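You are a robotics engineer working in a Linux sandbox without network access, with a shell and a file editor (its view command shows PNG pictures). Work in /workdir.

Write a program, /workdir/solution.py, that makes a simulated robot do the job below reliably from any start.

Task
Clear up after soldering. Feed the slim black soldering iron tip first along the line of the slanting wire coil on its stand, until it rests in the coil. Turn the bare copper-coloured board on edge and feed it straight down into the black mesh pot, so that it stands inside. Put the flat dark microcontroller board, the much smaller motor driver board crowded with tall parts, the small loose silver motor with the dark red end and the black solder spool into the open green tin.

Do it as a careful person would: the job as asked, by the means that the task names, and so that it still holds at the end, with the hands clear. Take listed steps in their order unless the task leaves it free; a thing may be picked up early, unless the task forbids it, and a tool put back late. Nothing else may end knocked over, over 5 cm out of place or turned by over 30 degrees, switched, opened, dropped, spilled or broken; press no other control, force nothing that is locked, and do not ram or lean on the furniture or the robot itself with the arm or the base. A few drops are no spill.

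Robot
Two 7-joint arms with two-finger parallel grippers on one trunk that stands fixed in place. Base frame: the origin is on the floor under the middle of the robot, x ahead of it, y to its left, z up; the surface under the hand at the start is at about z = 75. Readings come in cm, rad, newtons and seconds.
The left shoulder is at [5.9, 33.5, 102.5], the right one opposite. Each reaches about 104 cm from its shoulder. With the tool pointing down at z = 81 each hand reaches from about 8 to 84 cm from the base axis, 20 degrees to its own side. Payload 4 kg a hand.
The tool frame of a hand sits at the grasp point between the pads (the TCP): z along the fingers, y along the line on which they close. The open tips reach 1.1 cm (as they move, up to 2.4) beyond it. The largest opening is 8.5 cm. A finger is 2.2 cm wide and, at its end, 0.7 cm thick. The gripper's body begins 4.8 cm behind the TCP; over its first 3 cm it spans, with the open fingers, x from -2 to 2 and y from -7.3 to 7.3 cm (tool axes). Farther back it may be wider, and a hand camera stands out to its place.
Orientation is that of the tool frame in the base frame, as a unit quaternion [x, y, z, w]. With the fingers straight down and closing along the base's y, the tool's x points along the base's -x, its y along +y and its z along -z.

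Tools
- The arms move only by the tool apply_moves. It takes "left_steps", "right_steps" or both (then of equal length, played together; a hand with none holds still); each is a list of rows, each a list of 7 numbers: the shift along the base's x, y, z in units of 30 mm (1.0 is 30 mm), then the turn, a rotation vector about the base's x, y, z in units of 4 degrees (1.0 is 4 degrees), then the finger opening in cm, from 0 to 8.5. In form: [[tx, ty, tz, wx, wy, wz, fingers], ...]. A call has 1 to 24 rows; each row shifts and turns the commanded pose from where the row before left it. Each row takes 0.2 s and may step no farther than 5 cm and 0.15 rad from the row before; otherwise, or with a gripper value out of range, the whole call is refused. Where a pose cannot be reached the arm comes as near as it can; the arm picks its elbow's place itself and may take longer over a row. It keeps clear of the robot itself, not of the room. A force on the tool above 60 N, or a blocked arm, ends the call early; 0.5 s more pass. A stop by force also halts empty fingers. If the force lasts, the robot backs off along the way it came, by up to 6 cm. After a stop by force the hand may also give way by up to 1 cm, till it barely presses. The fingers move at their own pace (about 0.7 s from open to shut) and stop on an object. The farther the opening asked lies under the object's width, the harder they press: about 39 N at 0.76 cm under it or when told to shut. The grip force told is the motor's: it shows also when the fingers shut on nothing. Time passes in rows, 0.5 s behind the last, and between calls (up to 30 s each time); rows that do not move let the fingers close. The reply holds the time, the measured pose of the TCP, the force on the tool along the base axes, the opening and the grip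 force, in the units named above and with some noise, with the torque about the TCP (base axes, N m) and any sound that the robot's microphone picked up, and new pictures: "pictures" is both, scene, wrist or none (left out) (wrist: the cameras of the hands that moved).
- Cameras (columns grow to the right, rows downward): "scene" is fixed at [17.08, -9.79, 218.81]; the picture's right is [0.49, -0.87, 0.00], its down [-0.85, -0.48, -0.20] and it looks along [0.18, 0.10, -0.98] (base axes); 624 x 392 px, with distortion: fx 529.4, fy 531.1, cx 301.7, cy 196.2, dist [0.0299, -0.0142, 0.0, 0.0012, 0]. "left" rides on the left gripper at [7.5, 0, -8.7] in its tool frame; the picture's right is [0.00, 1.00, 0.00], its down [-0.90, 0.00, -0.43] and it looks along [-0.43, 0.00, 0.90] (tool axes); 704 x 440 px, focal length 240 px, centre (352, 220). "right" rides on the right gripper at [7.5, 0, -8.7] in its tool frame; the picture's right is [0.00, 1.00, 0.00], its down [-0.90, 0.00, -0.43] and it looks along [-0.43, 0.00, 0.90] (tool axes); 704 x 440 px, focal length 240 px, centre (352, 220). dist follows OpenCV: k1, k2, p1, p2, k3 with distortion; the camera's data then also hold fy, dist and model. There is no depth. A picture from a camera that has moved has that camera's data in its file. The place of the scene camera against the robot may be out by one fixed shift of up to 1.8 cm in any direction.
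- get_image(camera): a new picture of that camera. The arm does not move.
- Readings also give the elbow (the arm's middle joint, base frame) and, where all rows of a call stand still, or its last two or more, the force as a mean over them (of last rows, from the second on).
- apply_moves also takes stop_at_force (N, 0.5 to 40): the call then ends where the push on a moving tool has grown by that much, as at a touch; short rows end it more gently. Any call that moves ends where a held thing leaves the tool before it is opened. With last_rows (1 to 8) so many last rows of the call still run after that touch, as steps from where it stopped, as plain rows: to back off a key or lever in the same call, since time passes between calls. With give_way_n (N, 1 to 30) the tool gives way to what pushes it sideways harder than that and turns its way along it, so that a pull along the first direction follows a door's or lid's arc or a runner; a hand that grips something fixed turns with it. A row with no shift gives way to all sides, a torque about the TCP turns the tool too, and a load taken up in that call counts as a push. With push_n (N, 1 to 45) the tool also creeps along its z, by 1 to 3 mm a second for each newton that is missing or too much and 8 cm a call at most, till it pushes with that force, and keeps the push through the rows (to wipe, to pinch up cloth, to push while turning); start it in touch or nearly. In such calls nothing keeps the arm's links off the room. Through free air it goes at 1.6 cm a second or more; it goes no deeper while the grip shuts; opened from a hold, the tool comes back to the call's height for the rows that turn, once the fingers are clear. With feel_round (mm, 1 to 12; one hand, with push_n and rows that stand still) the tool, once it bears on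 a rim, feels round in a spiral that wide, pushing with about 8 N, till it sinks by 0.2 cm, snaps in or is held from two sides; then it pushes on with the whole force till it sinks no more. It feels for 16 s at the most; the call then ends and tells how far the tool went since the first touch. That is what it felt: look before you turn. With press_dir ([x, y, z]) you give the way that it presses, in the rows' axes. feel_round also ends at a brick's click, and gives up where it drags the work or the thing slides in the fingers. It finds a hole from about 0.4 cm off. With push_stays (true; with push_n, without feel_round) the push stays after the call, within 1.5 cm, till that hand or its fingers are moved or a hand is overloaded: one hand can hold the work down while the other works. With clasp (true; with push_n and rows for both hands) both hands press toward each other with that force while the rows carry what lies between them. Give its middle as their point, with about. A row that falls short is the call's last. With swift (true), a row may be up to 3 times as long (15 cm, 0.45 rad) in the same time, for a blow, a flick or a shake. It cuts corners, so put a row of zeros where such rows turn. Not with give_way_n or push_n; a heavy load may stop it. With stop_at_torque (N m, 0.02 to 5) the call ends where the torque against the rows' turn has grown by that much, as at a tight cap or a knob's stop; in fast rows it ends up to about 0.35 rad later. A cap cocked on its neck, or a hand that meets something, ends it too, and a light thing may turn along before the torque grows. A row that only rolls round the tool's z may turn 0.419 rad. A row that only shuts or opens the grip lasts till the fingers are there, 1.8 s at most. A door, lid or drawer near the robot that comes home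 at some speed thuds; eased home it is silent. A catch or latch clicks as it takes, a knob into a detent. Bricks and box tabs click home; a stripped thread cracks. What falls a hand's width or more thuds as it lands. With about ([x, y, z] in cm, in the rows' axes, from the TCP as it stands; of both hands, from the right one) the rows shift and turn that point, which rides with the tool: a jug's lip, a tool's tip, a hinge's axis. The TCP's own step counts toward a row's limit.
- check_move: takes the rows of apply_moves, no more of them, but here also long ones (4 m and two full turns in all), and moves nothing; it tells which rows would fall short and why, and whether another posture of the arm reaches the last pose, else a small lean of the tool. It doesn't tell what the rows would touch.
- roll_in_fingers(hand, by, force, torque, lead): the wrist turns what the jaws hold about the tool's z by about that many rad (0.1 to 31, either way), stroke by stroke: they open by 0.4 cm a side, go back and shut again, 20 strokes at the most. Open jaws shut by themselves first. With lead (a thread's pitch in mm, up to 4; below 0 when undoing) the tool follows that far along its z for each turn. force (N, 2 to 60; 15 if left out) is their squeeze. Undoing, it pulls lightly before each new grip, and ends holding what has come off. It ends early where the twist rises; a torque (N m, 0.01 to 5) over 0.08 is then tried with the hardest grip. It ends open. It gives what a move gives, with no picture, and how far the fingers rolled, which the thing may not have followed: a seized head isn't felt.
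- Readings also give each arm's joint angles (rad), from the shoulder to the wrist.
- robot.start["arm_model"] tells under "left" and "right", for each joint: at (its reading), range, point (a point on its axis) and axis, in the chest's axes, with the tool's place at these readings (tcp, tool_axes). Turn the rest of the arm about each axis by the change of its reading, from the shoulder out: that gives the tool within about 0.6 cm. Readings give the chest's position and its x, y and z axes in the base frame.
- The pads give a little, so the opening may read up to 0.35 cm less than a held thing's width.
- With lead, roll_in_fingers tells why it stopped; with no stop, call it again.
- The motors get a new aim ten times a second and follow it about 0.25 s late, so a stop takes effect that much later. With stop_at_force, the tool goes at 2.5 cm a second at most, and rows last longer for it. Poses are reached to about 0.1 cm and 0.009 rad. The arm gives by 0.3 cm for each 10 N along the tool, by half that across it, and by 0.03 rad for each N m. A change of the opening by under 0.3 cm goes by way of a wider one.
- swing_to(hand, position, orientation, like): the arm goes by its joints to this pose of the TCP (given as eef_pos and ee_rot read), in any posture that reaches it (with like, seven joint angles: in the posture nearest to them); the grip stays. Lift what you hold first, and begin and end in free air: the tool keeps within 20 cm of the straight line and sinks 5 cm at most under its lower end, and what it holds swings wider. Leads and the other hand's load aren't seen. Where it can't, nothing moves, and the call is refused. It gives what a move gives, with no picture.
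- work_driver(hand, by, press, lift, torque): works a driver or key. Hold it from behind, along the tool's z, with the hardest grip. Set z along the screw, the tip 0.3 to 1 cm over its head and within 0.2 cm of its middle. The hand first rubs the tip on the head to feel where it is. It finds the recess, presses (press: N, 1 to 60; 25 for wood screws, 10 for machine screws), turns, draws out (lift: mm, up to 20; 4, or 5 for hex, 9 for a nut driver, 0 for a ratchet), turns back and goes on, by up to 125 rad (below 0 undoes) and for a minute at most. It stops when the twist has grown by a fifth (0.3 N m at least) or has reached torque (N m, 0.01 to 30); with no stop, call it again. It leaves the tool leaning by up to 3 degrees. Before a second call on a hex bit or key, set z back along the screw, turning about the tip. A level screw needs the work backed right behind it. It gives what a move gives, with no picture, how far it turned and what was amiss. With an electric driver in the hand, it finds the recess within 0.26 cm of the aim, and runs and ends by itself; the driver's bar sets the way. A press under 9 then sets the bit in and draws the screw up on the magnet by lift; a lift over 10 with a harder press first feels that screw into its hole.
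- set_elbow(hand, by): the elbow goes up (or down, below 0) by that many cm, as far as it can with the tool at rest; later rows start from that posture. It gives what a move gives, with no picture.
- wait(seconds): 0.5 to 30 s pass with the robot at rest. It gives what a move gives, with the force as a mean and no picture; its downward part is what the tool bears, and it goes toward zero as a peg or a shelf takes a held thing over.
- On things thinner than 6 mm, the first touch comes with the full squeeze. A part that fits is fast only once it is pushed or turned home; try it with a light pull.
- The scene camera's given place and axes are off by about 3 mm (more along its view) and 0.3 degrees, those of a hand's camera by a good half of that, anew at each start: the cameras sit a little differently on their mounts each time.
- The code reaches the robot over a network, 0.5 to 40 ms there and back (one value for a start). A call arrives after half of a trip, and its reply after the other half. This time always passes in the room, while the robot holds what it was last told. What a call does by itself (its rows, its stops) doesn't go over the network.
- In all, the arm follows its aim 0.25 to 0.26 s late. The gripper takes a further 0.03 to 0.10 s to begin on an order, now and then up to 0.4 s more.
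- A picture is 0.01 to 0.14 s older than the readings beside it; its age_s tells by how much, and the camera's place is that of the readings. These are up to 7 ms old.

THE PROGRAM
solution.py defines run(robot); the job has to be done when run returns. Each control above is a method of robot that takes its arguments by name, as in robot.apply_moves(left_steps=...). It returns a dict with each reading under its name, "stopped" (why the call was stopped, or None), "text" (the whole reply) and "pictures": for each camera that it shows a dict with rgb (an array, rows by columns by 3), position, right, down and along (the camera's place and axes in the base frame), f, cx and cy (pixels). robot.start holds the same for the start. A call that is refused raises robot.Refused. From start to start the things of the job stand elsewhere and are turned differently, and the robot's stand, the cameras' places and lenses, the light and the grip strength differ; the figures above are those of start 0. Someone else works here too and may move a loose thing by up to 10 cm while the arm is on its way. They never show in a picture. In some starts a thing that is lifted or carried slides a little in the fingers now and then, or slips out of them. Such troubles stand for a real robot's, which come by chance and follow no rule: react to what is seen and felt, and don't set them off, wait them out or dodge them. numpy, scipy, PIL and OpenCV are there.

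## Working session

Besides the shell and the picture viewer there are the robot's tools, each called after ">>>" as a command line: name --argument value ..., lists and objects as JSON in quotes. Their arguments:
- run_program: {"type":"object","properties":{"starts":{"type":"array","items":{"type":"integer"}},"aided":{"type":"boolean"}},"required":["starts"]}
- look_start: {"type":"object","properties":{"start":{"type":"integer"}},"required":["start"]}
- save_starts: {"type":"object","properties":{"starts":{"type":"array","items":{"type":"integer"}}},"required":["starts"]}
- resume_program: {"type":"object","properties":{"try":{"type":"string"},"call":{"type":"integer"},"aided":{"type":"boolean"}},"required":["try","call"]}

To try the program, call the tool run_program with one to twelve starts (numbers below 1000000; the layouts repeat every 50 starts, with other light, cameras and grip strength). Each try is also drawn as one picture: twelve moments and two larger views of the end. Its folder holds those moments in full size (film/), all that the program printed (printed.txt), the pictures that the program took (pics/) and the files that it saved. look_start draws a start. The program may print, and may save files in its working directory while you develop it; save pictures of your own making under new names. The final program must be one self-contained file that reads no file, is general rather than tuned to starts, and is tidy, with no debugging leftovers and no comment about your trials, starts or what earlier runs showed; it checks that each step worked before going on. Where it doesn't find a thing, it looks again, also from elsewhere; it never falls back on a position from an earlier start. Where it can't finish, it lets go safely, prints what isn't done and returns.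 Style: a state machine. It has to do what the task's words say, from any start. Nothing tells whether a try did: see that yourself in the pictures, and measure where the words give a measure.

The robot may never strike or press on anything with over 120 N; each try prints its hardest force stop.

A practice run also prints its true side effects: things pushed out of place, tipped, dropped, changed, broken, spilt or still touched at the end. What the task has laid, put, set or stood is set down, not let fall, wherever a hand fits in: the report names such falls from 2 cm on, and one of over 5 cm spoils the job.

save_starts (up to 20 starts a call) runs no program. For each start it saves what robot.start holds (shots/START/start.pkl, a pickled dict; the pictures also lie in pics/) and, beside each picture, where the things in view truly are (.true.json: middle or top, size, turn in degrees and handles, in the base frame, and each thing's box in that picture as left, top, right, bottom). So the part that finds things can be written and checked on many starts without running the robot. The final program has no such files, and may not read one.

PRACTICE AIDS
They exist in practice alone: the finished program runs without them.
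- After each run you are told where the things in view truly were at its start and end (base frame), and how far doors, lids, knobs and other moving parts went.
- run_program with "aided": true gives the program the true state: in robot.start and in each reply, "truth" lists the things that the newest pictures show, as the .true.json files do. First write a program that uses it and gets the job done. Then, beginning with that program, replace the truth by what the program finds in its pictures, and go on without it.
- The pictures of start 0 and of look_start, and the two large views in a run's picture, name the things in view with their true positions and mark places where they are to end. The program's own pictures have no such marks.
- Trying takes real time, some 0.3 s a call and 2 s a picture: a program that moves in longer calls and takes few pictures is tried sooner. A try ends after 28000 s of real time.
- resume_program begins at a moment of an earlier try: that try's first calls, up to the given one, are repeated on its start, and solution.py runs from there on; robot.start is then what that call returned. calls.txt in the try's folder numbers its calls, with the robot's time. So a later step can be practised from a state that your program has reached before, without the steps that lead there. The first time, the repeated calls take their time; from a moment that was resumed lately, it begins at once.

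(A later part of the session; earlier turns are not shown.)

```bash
                    if costs[j] < 2.5 and (good is None or good(Match(load.model, places[j], 1.0), obstacles)):
                        return places[j]
        return None

    def feed_cost(self, hand, load, roll):
        """What it takes to feed the iron into the coil, with the hand rolled about the coil's line."""
        obstacles, stand = self.obstacles(without=['iron', 'stand']), self.things['stand'].pose
        tools = [coil_pose(stand, out, roll) @ load.pose.inverse() for out in (0, 2, 5, 8)]
        room = min(obstacles.room(tool, 2.4, load) for tool in [*tools, tools[0].back(4)])
        return abs(roll) / 25 + crowding(room) + sum(hand.strain(tool) for tool in tools) / 2


def hand_over_poses(centre, swing, load, overlap):
    """Both hands' poses with the board between them, its free end raised toward the right."""
    board = load.pose
    end = -np.sign(board.R[:, 1] @ -UP)         # the end that points away from the giving hand's wrist
    toward = turn(UP, swing) @ np.array([0, -np.cos(np.radians(40)), np.sin(np.radians(40))])
    across = unit(np.cross(end * toward, UP))
    R = np.column_stack([across, end * toward, np.cross(across, end * toward)])
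    giver = Pose(centre, R) @ board.inverse()
    return giver, taking_pose(giver @ board, end, overlap)


def taking_pose(board, end, overlap):
    """The pose that takes one end of the board by its faces."""
    z = -end * board.R[:, 1]
    x = board.R[:, 0] * np.sign(board.R[0, 0])
    return Pose(board.apply([0, 0, 0.08]) - z * (3.3 - overlap + tip_reach(0.16)), np.column_stack([x, np.cross(z, x), z]))

E
cat > src/f_job.py <<'E'

# ---------------------------------------------------------------- the job

STEPS = ('iron', 'board', *PARTS)
TRIES = 7                                       # setbacks after which a step is given up
OVERLAP = 1.25                                  # how far the pads reach over the board's faces
SURVEY_ROWS = ((45, 116, 12, (49, 38, 27, 16, 5)),          # camera x, z, pitch and the stops in y
               (56, 116, 14, (0.5, 10.5, 21.5, 32.5, 43.5, 53)),
               (64, 119, 22, (49, 38, 27, 16, 5)))


class Job:
    """The state machine: each state is a method that does its part and returns the next state."""

    def __init__(self, robot):
        readings = dict(robot.start)
        self.robot = robot
        self.hands = self.left, self.right = Hand(robot, 'left', readings), Hand(robot, 'right', readings)
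        self.world = World()
        self.done = set()
        self.setbacks = dict.fromkeys(('survey', *STEPS), 0)
        self.step = 'survey'                    # the step that is under way
        self.subject = None                     # the thing that is being moved for it
        self.hand = self.left                   # the hand that moves it
        self.lost = None                        # where a thing was when it left the fingers
        self.set_aside = set()
        self.final_checks = 0

    def run(self):
        state = self.survey
        while state:
            try:
                state = state()
            except (Trouble, self.robot.Refused) as trouble:
                print(f'{self.step}: {trouble}')
                self.setbacks[self.step] += 1
                if isinstance(trouble, Dropped):
                    self.lost = trouble.match
                state = self.recover if self.setbacks[self.step] < TRIES + 3 else self.finish

    # ------------------------------------------------------------ moving and looking

    def other(self, hand):
        return self.right if hand is self.left else self.left

    def travel(self, hand, goal):
        route = self.world.route(hand, goal)
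        if route is None:
            raise Trouble(f'no clear way for the {hand.side} hand')
        hand.move(*route)

    def park(self, hand):
        if hand.pose.gap(hand.home)[0] > 2:
            self.travel(hand, hand.home)

    def begin(self, hand):
        """Gives the bench to one hand."""
        self.park(self.other(hand))
        self.hand = hand

    def look_at(self, hand, point, distance, azimuth):
        for pose in self.world.look_poses(hand, point, distance, azimuth)[:4]:
            route = self.world.route(hand, pose)
            if route:
                hand.move(*route)
                return hand.look()
        raise Trouble(f'the {hand.side} hand finds no place to look from')

    def inspect(self, hand, match, azimuths=None):
        """Close pictures of the place where a thing should be."""
        rise, distance = {'tin': (2, 25), 'pot': (9.8, 18), 'iron': (0, 22)}.get(match.model.name, (1, 20))
        point = np.array([*match.pose.p[:2], BENCH + rise])
        return [self.look_at(hand, point, distance, azimuth) for azimuth in azimuths or [hand.azimuth(hand.pose)]]

    def scan(self, hand, stops):
        """Pictures from high above, where nothing is in the way."""
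        views = []
        for x, y, z, pitch in stops:
            R = pointing_down(0, pitch)
            pose = Pose(np.array([x, y, z], float) - R @ CAMERA.p, R)
            if views:
                hand.move(pose)
            else:
                self.travel(hand, pose)
            views.append(hand.look())
        return views

    def scan_bench(self):
        views = {}
        for hand in self.hands:
            self.begin(hand)
            views[hand] = self.scan(hand, [(x, y * hand.sign, z, pitch) for x, z, pitch, ys in SURVEY_ROWS for y in ys])
        return views

    def verify(self, name, evidence, hand=None):
        """Goes through the likely places of a thing, and looks closely at each until it is found."""
        candidates = [m for model in models_of(name) for m in evidence.search(model, count=3, allowed=self.world.unclaimed(name))]
        for candidate in sorted(candidates, key=lambda m: -m.score / m.model.sure)[:4]:
            if candidate.score < 0.6 * candidate.model.sure:
                break
            looker = hand or (self.left if candidate.pose.p[1] > -12 else self.right)
            self.begin(looker)
            self.world.things[name] = candidate
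            if self.world.look_poses(looker, candidate.pose.p, 20, 0):
                match = self.world.spot(name, self.inspect(looker, candidate, (-35, 35)), candidate.pose.p, 3)
                if match and match.sure:
                    self.world.things[name] = match
                    return True
            del self.world.things[name]
        return False

    def seek(self, name, around, hand):
        """Looks for a thing that isn't where it was: round that place, then over the whole bench."""
        x, y = np.clip(around[0], 48, 62), np.clip(around[1] * hand.sign, -4, 42) * hand.sign
        self.begin(hand)
        views = self.scan(hand, [(x - 4, y - 8, 116, 12), (x - 4, y + 8, 116, 12), (x + 2, y, 117, 20)])
        area = (*np.maximum(around[:2] - 25, WORK_AREA[:2]), *np.minimum(around[:2] + 25, WORK_AREA[2:]))
        if self.verify(name, Evidence(views, area, 6), hand if hand.load else None):
            return
        if not hand.load and self.verify(name, Evidence(sum(self.scan_bench().values(), []), WORK_AREA, 6)):
            return
        raise Trouble(f'the {name} is not to be found')

    def follow(self, hand, name, views):
        """Finds a thing again in new pictures; tells how far it is from where it was thought to be."""
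        around = self.world.things[name].pose.p
        for radius in (2.5, 14):
            match = self.world.spot(name, views, around, radius)
            if match and match.sure:
                return self.world.update(match)
        hand.move(hand.pose.back(3))
        self.seek(name, around, hand)
        self.begin(hand)
        return np.inf

    def locate(self, hand, name, azimuths=None):
        """Looks closely at a thing until it is found where it was expected."""
        for _ in range(4):
            if self.follow(hand, name, self.inspect(hand, self.world.things[name], azimuths)) < 1.5:
                return self.world.things[name]
        raise Trouble(f'the {name} is not to be pinned down')

    def in_place(self, hand, name, view):
        """Whether a thing still shows where it was, if only in part."""
        match = self.world.things[name]
        x, y, z = match.pose.p
        half = match.model.radius + 2
        again = Evidence([view], (x - half, y - half, x + half, y + half), 12).polish(match.model, x, y, match.pose.yaw, z)
        turned = np.radians(wrap(again.pose.yaw - match.pose.yaw)) * match.model.radius if match.model.period else 0
        return again.score > 0.8 * match.model.sure and np.hypot(again.pose.gap(match.pose)[0], turned) < 0.45

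    # ------------------------------------------------------------ picking up and setting down

    def pick(self, hand, name, choose, height):
        """Takes a thing with the grasp that `choose` names for its place, and lifts it."""
        self.begin(hand)
        for _ in range(5):
            grasp = choose()
            hand.aim = grasp.opening
            self.travel(hand, (self.world.things[name].pose @ grasp.tool).back(HOVER))
            if self.follow(hand, name, [hand.look()]) > 0.8:
                continue
            hand.move((self.world.things[name].pose @ grasp.tool).back(4.5))
            if self.follow(hand, name, [hand.look()]) < 0.6:
                break
        else:
            raise Trouble(f'the {name} does not stay put')
        match = self.world.things[name]
        tool = match.pose @ grasp.tool
        hand.settle(tool.back(4.5))
        blocked = hand.creep(tool.back(0.7), 0.5, 3.0)
        if not blocked:
            hand.settle(tool.back(0.7))
            hand.creep(tool.back(-0.4 if name == 'board' else 0), 0.1, 2.0)
        if blocked or hand.pose.p[2] > tool.p[2] + 0.45:
            raise Trouble(f'the fingers met something beside the {name}')
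        hand.fingers(max(grasp.width - 0.8, 0))
        if abs(hand.width - grasp.width + 0.05) > 0.5:
            hand.fingers(grasp.opening)
            raise Trouble(f'the fingers missed the {name}')
        tool = hand.pose
        held = tool @ grasp.tool.inverse()
        offset = match.pose.p - held.p
        held = standing(*(held.p + offset - tool.R[:, 1] * (offset @ tool.R[:, 1]))[:2], held.yaw, match.pose.p[2])
        hand.load = Load(match.model, tool.inverse() @ held, hand.width)
        del self.world.things[name]
        lifted = self.world.lift(self.world.obstacles(), tool, hand.load, height)[0]
        hand.play(hand.rows(hand.between(tool, lifted, 1.0, 5, eased=True)))

    def set_down(self, hand, place):
        """Lowers the load onto a place from above it, lets go and draws back."""
        load = hand.load
        tool = place @ load.pose.inverse()
        hand.settle(tool.shifted((hand.pose.p[2] - tool.p[2]) * UP))
        hand.creep(tool.shifted(1.0 * UP), 0.5, 2.5) or hand.creep(tool.shifted(-0.8 * UP), 0.15, 2.0)
        if hand.pose.p[2] > tool.p[2] + 1.3:
            raise Trouble(f'the {load.model.name} met something on its way down')
        hand.let_go(0.6)
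        self.world.things[load.model.name] = Match(load.model, place, 1.0)
        self.withdraw(hand, HOVER)

    def withdraw(self, hand, distance):
        """Takes the hand out from among the things, along the fingers or straight up."""
        obstacles, tool = self.world.obstacles(), hand.pose
        ways = [-tool.R[:, 2], UP]
        rooms = [sum(min(obstacles.room(tool.shifted(way * d), hand.width, hand.load), 1) for d in np.linspace(0.5, distance, 10))
                 - 5 * np.isinf(hand.strain(tool.shifted(way * distance))) for way in ways]
        way = ways[int(rooms[1] > rooms[0] + 0.3)]
        hand.play(hand.rows(hand.between(tool, tool.shifted(way * distance), 1.5, 5, eased=True)))

    def above(self, hand, place):
        return (place @ hand.load.pose.inverse()).shifted((CARRY - place.p[2]) * UP)

    # ------------------------------------------------------------ ways to do each step

    def ways(self, name, match, obstacles):
        """The grasps that lead on to a thing's goal, as (cost, hand, grasp), the best first."""
        if name == 'iron':
            return sorted(((cost + feed, self.left, grasp) for cost, grasp in self.world.picks(self.left, match, obstacles)
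                           for feed in [min(self.world.feed_cost(self.left, load_of(match, grasp), r) for r in (0, 15, -15))]
                           if np.isfinite(feed)), key=lambda o: o[0])
        if name == 'board':
            return [(cost, self.left, grasp) for cost, grasp in self.world.picks(self.left, match, obstacles, lambda g: g.width < 6)]
        return self.any_ways(match, obstacles)

    def any_ways(self, match, obstacles):
        return sorted(((cost + (0.5 if hand is self.right else 0), hand, grasp) for hand in self.hands
                       for cost, grasp in self.world.picks(hand, match, obstacles)), key=lambda o: o[0])

    def best_way(self, name, hands):
        """The best way to take a thing to its goal now, as (cost, hand, grasp), or None."""
        match = self.world.things[name]
        ways = [way for way in self.ways(name, match, self.world.obstacles(without=[name])) if way[1] in hands]
        if name not in PARTS:
            return ways[0] if ways else None
        best, judged = None, {}
        for cost, hand, grasp in ways:
            if best and cost > best[0] - 1.0 or len(judged) > 8:
                break
            kind = hand.side, round(grasp.width, 1), *np.round(grasp.tool.R[2], 2)
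            if kind not in judged:
                judged[kind] = self.world.tin_place(hand, load_of(match, grasp))
            if judged[kind] and (best is None or cost + judged[kind][0] < best[0]):
                best = cost + judged[kind][0], hand, grasp
        return best

    def chooser(self, name, hand):
        def choose():
            way = self.best_way(name, [hand])
            if way is None:
                raise Trouble(f'the {name} has gone where the {hand.side} hand cannot take it')
            return way[2]
        return choose

    def shut_in_by_iron(self):
        """A thing that could hardly be taken once the iron's handle stands out over it."""
        for name in STEPS[1:]:
            match = self.world.things.get(name)
            if match and name not in self.set_aside and match.pose.gap(self.world.things['stand'].pose)[0] < 16:
                later = self.world.obstacles(without=STEPS, extra=[self.world.seated_iron()])
                costs = [min((way[0] for way in self.any_ways(match, obstacles)), default=np.inf)
                         for obstacles in (self.world.obstacles(without=[name]), later)]
                if costs[1] > max(costs[0] + 1.5, 3.0):
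                    return name
        return None

    # ------------------------------------------------------------ states

    def survey(self):
        """Finds the things and the clutter round them, and how the cameras sit."""
        for hand in self.hands:
            hand.aim = 0.3
            hand.move(hand.pose.shifted(max(0, hand.home.p[2] - hand.pose.p[2]) * UP), hand.home)
        views = self.scan_bench()
        for hand in self.hands:
            hand.bench_colour = bench_colour(views[hand])
            for view in views[hand]:
                view.correct(hand.mount, hand.bench_colour)
        everything = sum(views.values(), [])
        evidence = Evidence(everything, WORK_AREA, 6)
        self.world = World()
        names = ('tin', 'pot', 'stand', 'board', 'iron', 'motor', 'spool', 'controller', 'driver')
        for name in names:
            match = evidence.search(models_of(name)[0], allowed=self.world.unclaimed(name))[0]
            if match.score > 0.6 * match.model.sure:
                self.world.things[name] = match
        self.world.map_clutter(everything, evidence)
        for hand, name in ((self.right, 'board'), (self.left, 'stand')):
            if name in self.world.things:
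                self.calibrate(hand, self.world.things[name].pose.p)
                for view in views[hand]:
                    view.correct(hand.mount, hand.bench_colour)
        evidence = Evidence(everything, WORK_AREA, 6)
        for name in names:
            match = self.world.things.pop(name, None)
            if match and match.sure:
                self.world.things[name] = evidence.polish(match.model, *match.pose.p[:2], match.pose.yaw, BENCH)
            else:
                self.verify(name, evidence)
        return self.choose

    def calibrate(self, hand, point):
        self.begin(hand)
        views = [self.look_at(hand, point, distance, azimuth - 20 * hand.sign)
                 for distance, azimuth in ((27, -70), (20, -20), (27, 30), (20, 90))]
        mount, matched = calibrate(views, point)
        if matched > 30:
            hand.mount = mount

    def choose(self):
        """Takes up the first step that is still open, or what has to be moved for it."""
        things = self.world.things
        waiting = [s for s in STEPS if s not in self.done and self.setbacks[s] < TRIES]
        if not waiting:
            return self.final_check
        self.step = self.subject = waiting[0]
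        for name in (self.step, {'iron': 'stand', 'board': 'pot'}.get(self.step, 'tin')):
            if name not in things and not self.verify(name, Evidence(sum(self.scan_bench().values(), []), WORK_AREA, 6)):
                self.setbacks[self.step] += 2
                raise Trouble(f'the {name} is not to be found')
        if self.step == 'iron':
            self.subject = self.shut_in_by_iron()
            if self.subject:
                return self.move_aside
        for name in waiting if self.step in PARTS else waiting[:1]:
            way = self.best_way(name, self.hands) if name in things else None
            if way and way[0] < 6 + self.setbacks[self.step]:
                self.step, self.subject, self.hand = name, name, way[1]
                return {'iron': self.take_iron, 'board': self.take_board}.get(name, self.take_part)
        match = things[self.step]
        neighbours = sorted((n for n in waiting[1:] if n in things and things[n].pose.gap(match.pose)[0] < 13),
                            key=lambda n: things[n].pose.gap(match.pose)[0])
        for name in (self.step, *neighbours):
            if name not in self.set_aside and self.aside_way(name, self.hands):
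                self.subject = name
                return self.move_aside
        self.set_aside.clear()
        raise Trouble('no grasp has room')

    def aside_way(self, name, hands):
        """How to put a thing where the left hand takes it with ease, as (hand, grasp, place), or None."""
        match = self.world.things[name]

        def handy(there, obstacles):
            return any(cost < 1.5 and hand is self.left for cost, hand, _ in self.ways(name, there, obstacles))

        ways = [way for way in self.any_ways(match, self.world.obstacles(without=[name])) if way[1] in hands]
        for _, hand, grasp in ways[:4]:
            place = self.world.bench_place(hand, load_of(match, grasp), match.pose.p, handy)
            if place:
                return hand, grasp, place
        return None

    def move_aside(self):
        """Puts a thing on a bare place of the bench, to clear the way or to pass it across."""
        name = self.subject
        self.set_aside.add(name)
        way = self.aside_way(name, self.hands)
        if way is None:
            return self.choose
        hand, place = way[0], None

        def choose():
            nonlocal place
            again = self.aside_way(name, [hand])
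            if again is None:
                raise Trouble(f'the {name} has gone where the {hand.side} hand cannot take it')
            place = again[2]
            return again[1]

        self.pick(hand, name, choose, CARRY - BENCH)
        self.travel(hand, self.above(hand, place))
        self.set_down(hand, place)
        self.locate(hand, name)
        return self.choose

    def take_iron(self):
        self.begin(self.left)
        self.locate(self.left, 'stand', (-60, 0, 60))
        self.pick(self.left, 'iron', self.chooser('iron', self.left), 3.0)
        return self.feed_iron

    def feed_iron(self):
        hand = self.left
        for _ in range(4):
            stand = self.world.things['stand'].pose
            roll = min((0, 15, -15, 30, -30), key=lambda r: self.world.feed_cost(hand, hand.load, r))

            def tool(out):
                return coil_pose(stand, out, roll) @ hand.load.pose.inverse()

            self.travel(hand, tool(COIL_LENGTH + 2.0))
            hand.settle(tool(COIL_LENGTH + 1.2), 0.05)
            hand.look()
            hand.creep(tool(-0.5), 0.2, 2.0)
            hand.look()
            if (hand.pose.p - tool(0).p) @ stand.R @ COIL_AXIS < 0.8:
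                hand.let_go(1.2)
                self.world.things['iron'] = self.world.seated_iron()
                hand.play(hand.rows(hand.between(hand.pose, hand.pose.back(7), 1.2, 5, eased=True)))
                return self.check_iron
            hand.play(hand.rows(hand.between(hand.pose, tool(COIL_LENGTH + 2.0), 0.6, 5)))
            self.locate(hand, 'stand', (45, 110))
        raise Trouble('the iron does not go into the coil')

    def check_iron(self):
        self.left.look()
        self.inspect(self.left, self.world.things['stand'], (20,))
        self.done.add('iron')
        return self.choose

    def take_board(self):
        self.pick(self.left, 'board', self.chooser('board', self.left), 3.0)
        return self.hand_over

    def hand_over(self):
        """Passes the board to the right hand, which takes it by its faces and so can stand it on edge."""
        left, right, obstacles = self.left, self.right, self.world.obstacles()
        options = []
        for spot, z, swing in itertools.product(self.world.free_spots[::2], (81.5, 84, 87, 91), (0, 20, -20)):
            giver, taker = hand_over_poses(np.array([*spot, z]), swing, left.load, OVERLAP)
            cost = (z - 81) / 3 + abs(swing) / 40 + giver.gap(left.pose)[0] / 30 + left.strain(giver) + right.strain(taker) \
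                + left.strain(giver.back(6)) + right.strain(taker.back(7))
            options.append((cost, giver, taker))
        for cost, giver, taker in sorted(options, key=lambda o: o[0]):
            if np.isfinite(cost) and lowest_point(giver, 6.5, left.load) > BENCH + 1.5 \
                    and min(obstacles.room(giver.back(d), 6.5, left.load) for d in (0, 6)) > 2.5 \
                    and min(obstacles.room(taker.back(d), 2.0) for d in (0, 7)) > 2.5:
                break
        else:
            raise Trouble('no room to hand the board over')
        right.aim = 2.0
        self.travel(right, taker.back(14))
        self.travel(left, giver)
        view = left.look()
        model = left.load.model
        left.load, score = Sight(view, (left.pose @ left.load.pose).p).in_grip(left.pose, left.load, model.marks)
        if score < model.sure:
            raise Trouble('the board does not show between the fingers')
        board = left.pose @ left.load.pose
        taker = taking_pose(board, np.sign(board.R[2, 1]), OVERLAP)
        right.move(taker.back(3))
        right.settle(taker.back(3))
        right.look()
        if right.creep(taker, 0.5, 3.0):
            raise Trouble('the right hand met the board')
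        right.settle(taker)
        right.fingers(0)
        if right.width < 0.08:
            right.fingers(2.0)
            raise Trouble('the right hand missed the board')
        right.load = Load(model, right.pose.inverse() @ board, right.width)
        left.let_go(1.5)
        left.play(left.rows(left.between(left.pose, left.pose.back(6), 1.5, 5, eased=True)))
        left.look()
        self.begin(right)
        return self.feed_board

    def feed_board(self):
        hand = self.right
        below = (hand.load.pose.apply(corners(bounds(hand.load.model))))[:, 2].max()
        for _ in range(4):
            pot = self.world.things['pot']
            obstacles = self.world.obstacles(without=['pot'])
            middle = hand.load.pose.p[0]

            def tool(azimuth, height):
                R = pointing_down(azimuth)
                return Pose(np.array([*pot.pose.p[:2], height + below]) - R[:, 0] * middle * 0.5, R)

            rim = BENCH + pot.model.size[2]
            azimuth = min(range(-120, 151, 15), key=lambda a: abs(a) / 90 + hand.strain(tool(a, POT_FLOOR))
                          + hand.strain(tool(a, rim + 1.5)) + crowding(obstacles.room(tool(a, POT_FLOOR), 0.8) - 0.5))
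            self.travel(hand, tool(azimuth, rim + 1.5))
            if self.follow(hand, 'pot', [hand.look()]) < 0.8:
                break
        else:
            raise Trouble('the pot does not stay put')
        pot = self.world.things['pot']
        hand.settle(tool(azimuth, rim + 1.0))
        if not hand.creep(tool(azimuth, POT_FLOOR + 2.5), 0.5, 2.0):
            hand.settle(tool(azimuth, POT_FLOOR + 2.5))
            hand.creep(tool(azimuth, POT_FLOOR - 0.6), 0.15, 2.0)
        if hand.pose.p[2] - below > POT_FLOOR + 1.5:
            raise Trouble('the board met something on its way into the pot')
        hand.let_go(0.5)
        hand.play(hand.rows(hand.between(hand.pose, hand.pose.back(9), 1.0, 5, eased=True)))
        return self.check_board

    def check_board(self):
        self.right.look()
        self.done.add('board')
        return self.choose

    def take_part(self):
        hand, name = self.hand, self.subject
        self.pick(hand, name, self.chooser(name, hand), CARRY - BENCH)
        return self.place_part

    def place_part(self):
        hand = self.hand
        for _ in range(4):
            found = self.world.tin_place(hand, hand.load)
            if found is None:
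                raise Trouble(f'no place in the tin suits this hold on the {self.subject}')
            self.travel(hand, self.above(hand, found[1]))
            if self.in_place(hand, 'tin', hand.look()):
                self.set_down(hand, found[1])
                return self.check_part
            self.locate(hand, 'tin')
        raise Trouble('the tin does not stay put')

    def check_part(self):
        views = self.inspect(self.hand, self.world.things['tin'])
        self.follow(self.hand, 'tin', views)
        self.follow(self.hand, self.subject, views)
        if not self.world.in_tin(self.world.things[self.subject].pose.p):
            raise Trouble('it does not lie in the tin')
        self.done.add(self.subject)
        return self.choose

    def recover(self):
        """Draws the hands back, puts down what they hold and finds what was dropped."""
        for hand in self.hands:
            if lowest_point(hand.pose, hand.width, hand.load) < CARRY - 0.5:
                self.withdraw(hand, 6)
        for hand in self.hands:
            if hand.load:
                self.put_down(hand)
        if self.lost:
            name, place = self.lost.model.name, self.lost.pose.p
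            self.lost = None
            self.set_aside.discard(name)
            self.seek(name, place, self.hand)
        return self.survey if self.step == 'survey' else self.choose

    def put_down(self, hand):
        self.begin(hand)
        place = self.world.bench_place(hand, hand.load, hand.pose.p)
        if place is None:
            raise Trouble('no place to put the load down')
        self.travel(hand, self.above(hand, place))
        self.set_down(hand, place)

    def final_check(self):
        return self.finish

    def finish(self):
        for hand in self.hands:
            try:
                self.park(hand)
            except (Trouble, self.robot.Refused) as trouble:
                print(trouble)
        left_over = [step for step in STEPS if step not in self.done]
        print('Not done: ' + ', '.join(left_over) if left_over else 'All done.')


def run(robot):
    Job(robot).run()
E
cat > src/z_dev.py <<'E'


# ---- development tracing
import pickle, time, traceback, functools
TR={'tin':'battery tin','board':'copper perfboard','pot':'pen pot','stand':'iron stand','iron':'cordless soldering iron','controller':'microcontroller board','driver':'motor driver board','motor':'small brushed motor','spool':'solder spool'}
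class Spy:
    def __init__(s,robot):
        s.r=robot; s.start=robot.start; s.Refused=robot.Refused; s.log=[]; s.n=0; s.files=0; s.truth={}; s.last=robot.start; s.state=''; s.job=None; s.note(robot.start); s.t0=time.process_time()
    def note(s,rep):
        for x in rep.get('truth') or []:
            k=x['name']+('_top' if 'top' in x else ''); o=s.truth.get(k)
            if o and k in TR.values() and 'centre' in x and np.linalg.norm(np.subtract(o['centre'],x['centre']))>0.25 and x['centre'][2]<82 and not any(h.load and TR[h.load.model.name]==k for h in s.job.hands): print('   TRUTH',k,o['centre'],'->',x['centre'],x['yaw'],x.get('tilt'))
            s.truth[k]=x
        if 'clock' in rep: s.last=rep
        return rep
    def apply_moves(s,**k):
        s.n+=1; rep=s.note(s.r.apply_moves(**k)); h='left' if 'left_steps' in k else 'right'
        if rep['stopped']: print(f"   [{s.n}] {rep['clock']} {h} {rep['stopped'][:60]} p{rep[h+'_eef_pos']} F{rep[h+'_contact_force']} w{rep[h+'_grip_width']}")
        for w in ('thud','click','crack','sound','heard'):
            if w in rep['text']: i=rep['text'].index(w); print('   SOUND',rep['text'][max(0,i-30):i+60].replace('\n',' ')); break
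        return rep
    def check_move(s,**k):
        s.n+=1; rep=s.r.check_move(**k)
        if 'short' in rep['text']: print(f'   [{s.n}] check',rep['text'][:170])
        return rep
    def get_image(s,camera):
        s.n+=1; rep=s.note(s.r.get_image(camera=camera)); pic=dict(rep['pictures'][camera]); pic['png']=cv2.imencode('.png',pic.pop('rgb'))[1]
        h=s.job.left if camera=='left' else s.job.right
        s.log.append(dict(tag=s.state,n=s.n,cam=camera,pic=pic,truth=dict(s.truth),width=h.width,tool=(h.pose.p,h.pose.R),mount=(h.mount.p,h.mount.R),colour=h.bench_colour,subject=s.job.subject,
            load=h.load and (MODELS.index(h.load.model),h.load.pose.p,h.load.pose.R,h.load.width),things={k:(MODELS.index(m.model),m.pose.p,m.pose.R) for k,m in s.job.world.things.items()}))
        if len(s.log)>=70: s.flush()
        return rep
    def flush(s):
        pickle.dump(s.log,open(f'log{s.files:02d}.pkl','wb')); s.files+=1; s.log=[]
def trace(spy):
    def state(n):
        f=getattr(Job,n)
        def g(self):
            spy.state=n; print(f'[{spy.n}] {n} {self.step}/{self.subject} t={spy.last["clock"]} cpu={time.process_time()-spy.t0:.0f}'); return f(self)
        setattr(Job,n,g)
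    for n in 'survey move_aside take_iron feed_iron check_iron take_board hand_over feed_board check_board take_part place_part check_part recover final_check finish'.split(): state(n)
    def show(m):
        if m is None: return 'None'
        t=spy.truth.get(TR[m.model.name]); e=''
        if t and spy.start.get('truth'): e=f" err {(m.pose.p[:2]-t['centre'][:2]).round(2)} {wrap(m.pose.yaw-t['yaw']-90*(m.model.name=='iron'),m.model.period or 1):.1f}"
        return f'{m.model.name}#{MODELS.index(m.model)} {m.score:.2f} seen {m.seen:.2f} {m.pose.p.round(2)} {m.pose.yaw:.0f}{e}'
    def after(cls,n,say):
        f=getattr(cls,n)
        def g(*a,**k):
            r=f(*a,**k); say(r,*a); return r
        setattr(cls,n,g)
    after(World,'spot',lambda r,w,name,views,around,radius: print(f'   [{spy.n}] spot r{radius} v{len(views)}',show(r)))
    def mapped(r,w,*a):
        for m in w.things.values(): print('   survey',show(m))
        pickle.dump((w.clutter,w.free_spots),open('clutter.pkl','wb')); print('   clutter',len(w.clutter),'spots',len(w.free_spots))
    after(World,'map_clutter',mapped)
    after(Job,'calibrate',lambda r,j,h,p: print('   mount',h.side,h.mount.p.round(2),np.degrees(Rotation.from_matrix(h.mount.R).as_rotvec()).round(2)))
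    after(Job,'in_place',lambda r,j,h,n,v: print(f'   [{spy.n}] in_place',n,r))
    after(Hand,'fingers',lambda r,h,o: print(f"   [{spy.n}] fingers {h.side} {o:.2f} w{h.width} g{spy.last[h.side+'_grip_force']} F{spy.last[h.side+'_contact_force']} p{h.pose.p} z{h.pose.R[:,2].round(2)} az{h.azimuth(h.pose):.0f}"))
    after(Sight,'in_grip',lambda r,s,tool,load,marks: print(f'   [{spy.n}] in_grip {r[1]:.2f} moved',(r[0].pose.p-load.pose.p).round(2),round(r[0].pose.gap(load.pose)[1],1)))
def run(robot):
    spy=Spy(robot); trace(spy); job=spy.job=Job(spy)
    try: job.run()
    except Exception: traceback.print_exc(); print(traceback.format_exc())
    spy.flush()
    for k in TR.values():
        t=spy.truth.get(k)
        if t and k in (TR['iron'],TR['board']): print('END',k,t['centre'],t['yaw'],t.get('tilt'))
    print('setbacks',{k:v for k,v in job.setbacks.items() if v},'done',len(job.done),'\n'+'.\n'*0)
E
cat > build.sh <<'E'
#!/bin/bash
cd /workdir/src
cat a_head.py b_models.py b2_shapes.py c_vision.py d_arm.py e_world.py f_job.py > ../prog.py
if [ "$1" = final ]; then cp ../prog.py ../solution.py; else cat ../prog.py z_dev.py > ../solution.py; fi
cd .. && python3 -c "import solution"
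E
chmod +x build.sh && ./build.sh && cat > tools/eye.py <<'E'
import numpy as np,time,sys,os,pickle
from tools.dat import *
from prog import *
TR={'tin':'battery tin','board':'copper perfboard','pot':'pen pot','stand':'iron stand','iron':'cordless soldering iron','controller':'microcontroller board','driver':'motor driver board','motor':'small brushed motor','spool':'solder spool'}
def tpose(T,n):
    t=T[TR[n]]; return t['centre'][0],t['centre'][1],t['yaw']+(90 if n=='iron' else 0)
def err(m,T):
    x,y,a=tpose(T,m.model.name); return np.hypot(m.pose.p[0]-x,m.pose.p[1]-y),(wrap(m.pose.yaw-a,m.model.period) if m.model.period else 0)
I=Pose(np.zeros(3))
np.set_printoptions(precision=2,suppress=True,linewidth=200)
def load_in(s): return s['load'] and Load(MODELS[s['load'][0]],Pose(*s['load'][1:3]),s['load'][3])
def view(s,L):
    last=[x for x in L if x['cam']==s['cam']][-1]
    return View(s['pic'],Pose(*last['mount']),last['colour'],s['width'],load_in(s))
E
cat > tools/plan.py <<'E'
# offline dry run of the planner on true layouts
from tools.eye import *
from tools.lay2 import layout
class Fake:
    class Refused(Exception): pass
    start={'left_eef_pos':[40,42,106],'right_eef_pos':[40,-42,106],'left_ee_rot':[1,0,0,0],'right_ee_rot':[1,0,0,0],'left_grip_width':3,'right_grip_width':3}
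    def check_move(s,**k): return {}
def put(h,p): h.readings[h.side+'_eef_pos']=p.p; h.readings[h.side+'_ee_rot']=Rotation.from_matrix(p.R).as_quat()
def desc(h,g,m): t=m.pose@g.tool; return f'{h.side[0]} az{h.azimuth(t):.0f} lean{np.degrees(np.arccos(-t.R[2,2])):.0f} w{g.width} o{g.opening:.1f}'
def dry(s):
    T=layout(s); J=Job(Fake()); W=J.world; t0=time.time()
    if 'pen pot' not in T and 'pen pot_top' in T: T['pen pot']=dict(centre=T['pen pot_top']['top'],yaw=0)
    if any(v not in T for v in TR.values()): return
    for n in TR: W.things[n]=Match(models_of(n)[0],standing(*tpose(T,n)),1)
    dx,dy=W.things['iron'].pose.p[:2]-(38.8,-8.8)
    W.clutter=np.vstack([segment((53.3,53.3,98),(63.9,58.5,98),0.7),segment((63.9,58.5,95),(80,58,92),0.7),segment((72,10,81),(76,27,81),.7),segment((72,10,78),(76,27,78),.7),segment((67,-38,78),(68,-52,78),.7)])+(dx,dy,0)
    among=cv2.convexHull(np.array([m.pose.p[:2] for m in W.things.values()],np.float32))
    W.free_spots=np.array([q for q in itertools.product(np.arange(36.0,57+dx,2),np.arange(-30.0,45,2)) if cv2.pointPolygonTest(among,q,True)>1.0])
    o=f'{s}: '
    for _ in range(20):
        try: st=J.choose().__name__
        except Trouble as e: o+=f'TROUBLE {J.step} {e}; '; J.setbacks[J.step]+=1; continue
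        n=J.subject
        if st=='final_check': break
        m=W.things[n]
        if st=='move_aside':
            J.set_aside.add(n); w=J.aside_way(n,J.hands)
            if not w: o+=f'NOASIDE {n}; '; continue
            W.things[n]=Match(m.model,w[2],1); o+=f'ASIDE {n} {w[0].side[0]} {w[2].p[:2]}; '; continue
        c,h,g=J.best_way(n,[J.hand]); o+=f'{n[:3]} {c:.1f} {desc(h,g,m)}'; J.done.add(n)
        if n=='iron': W.things[n]=W.seated_iron()
        elif n=='board': del W.things[n]
        else:
            pl=W.tin_place(h,load_of(m,g)); W.things[n]=Match(m.model,pl[1],1); o+=' @%.1f,%.1f'%tuple(W.things['tin'].pose.local(pl[1].p)[:2])
        o+='; '
    print(o,f'{time.time()-t0:.0f}s',flush=True)
if __name__=='__main__':
    for s in sys.argv[1:]: dry(int(s))
E
(python3 -m tools.plan 0 2 10 11 17 > /tmp/o1 2>&1 &  python3 -m tools.plan 9 21 25 27 34 > /tmp/o2 2>&1; wait); cat /tmp/o1 /tmp/o2
```

```text
Still running in the background as job /tmp/bash_jobs.1000/60481fccbcad (pid 1117).
```

```bash
cat /tmp/bash_jobs.1000/60481fccbcad/rc 2>/dev/null; ps aux | grep python | head; echo; cat /tmp/o1 /tmp/o2 2>/dev/null | head -120; cd /workdir; ls; wc -l src/*
```

```text
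agent     1255  0.0  0.0   4320  2680 ?        S    17:23   0:00 grep python

build.sh
dev
pics
prog.py
runs
shots
solution.py
src
start0
tools
v
   95 src/a_head.py
  146 src/b2_shapes.py
  154 src/b_models.py
  375 src/c_vision.py
  141 src/d_arm.py
  244 src/e_world.py
  559 src/f_job.py
   69 src/z_dev.py
 1783 total
```

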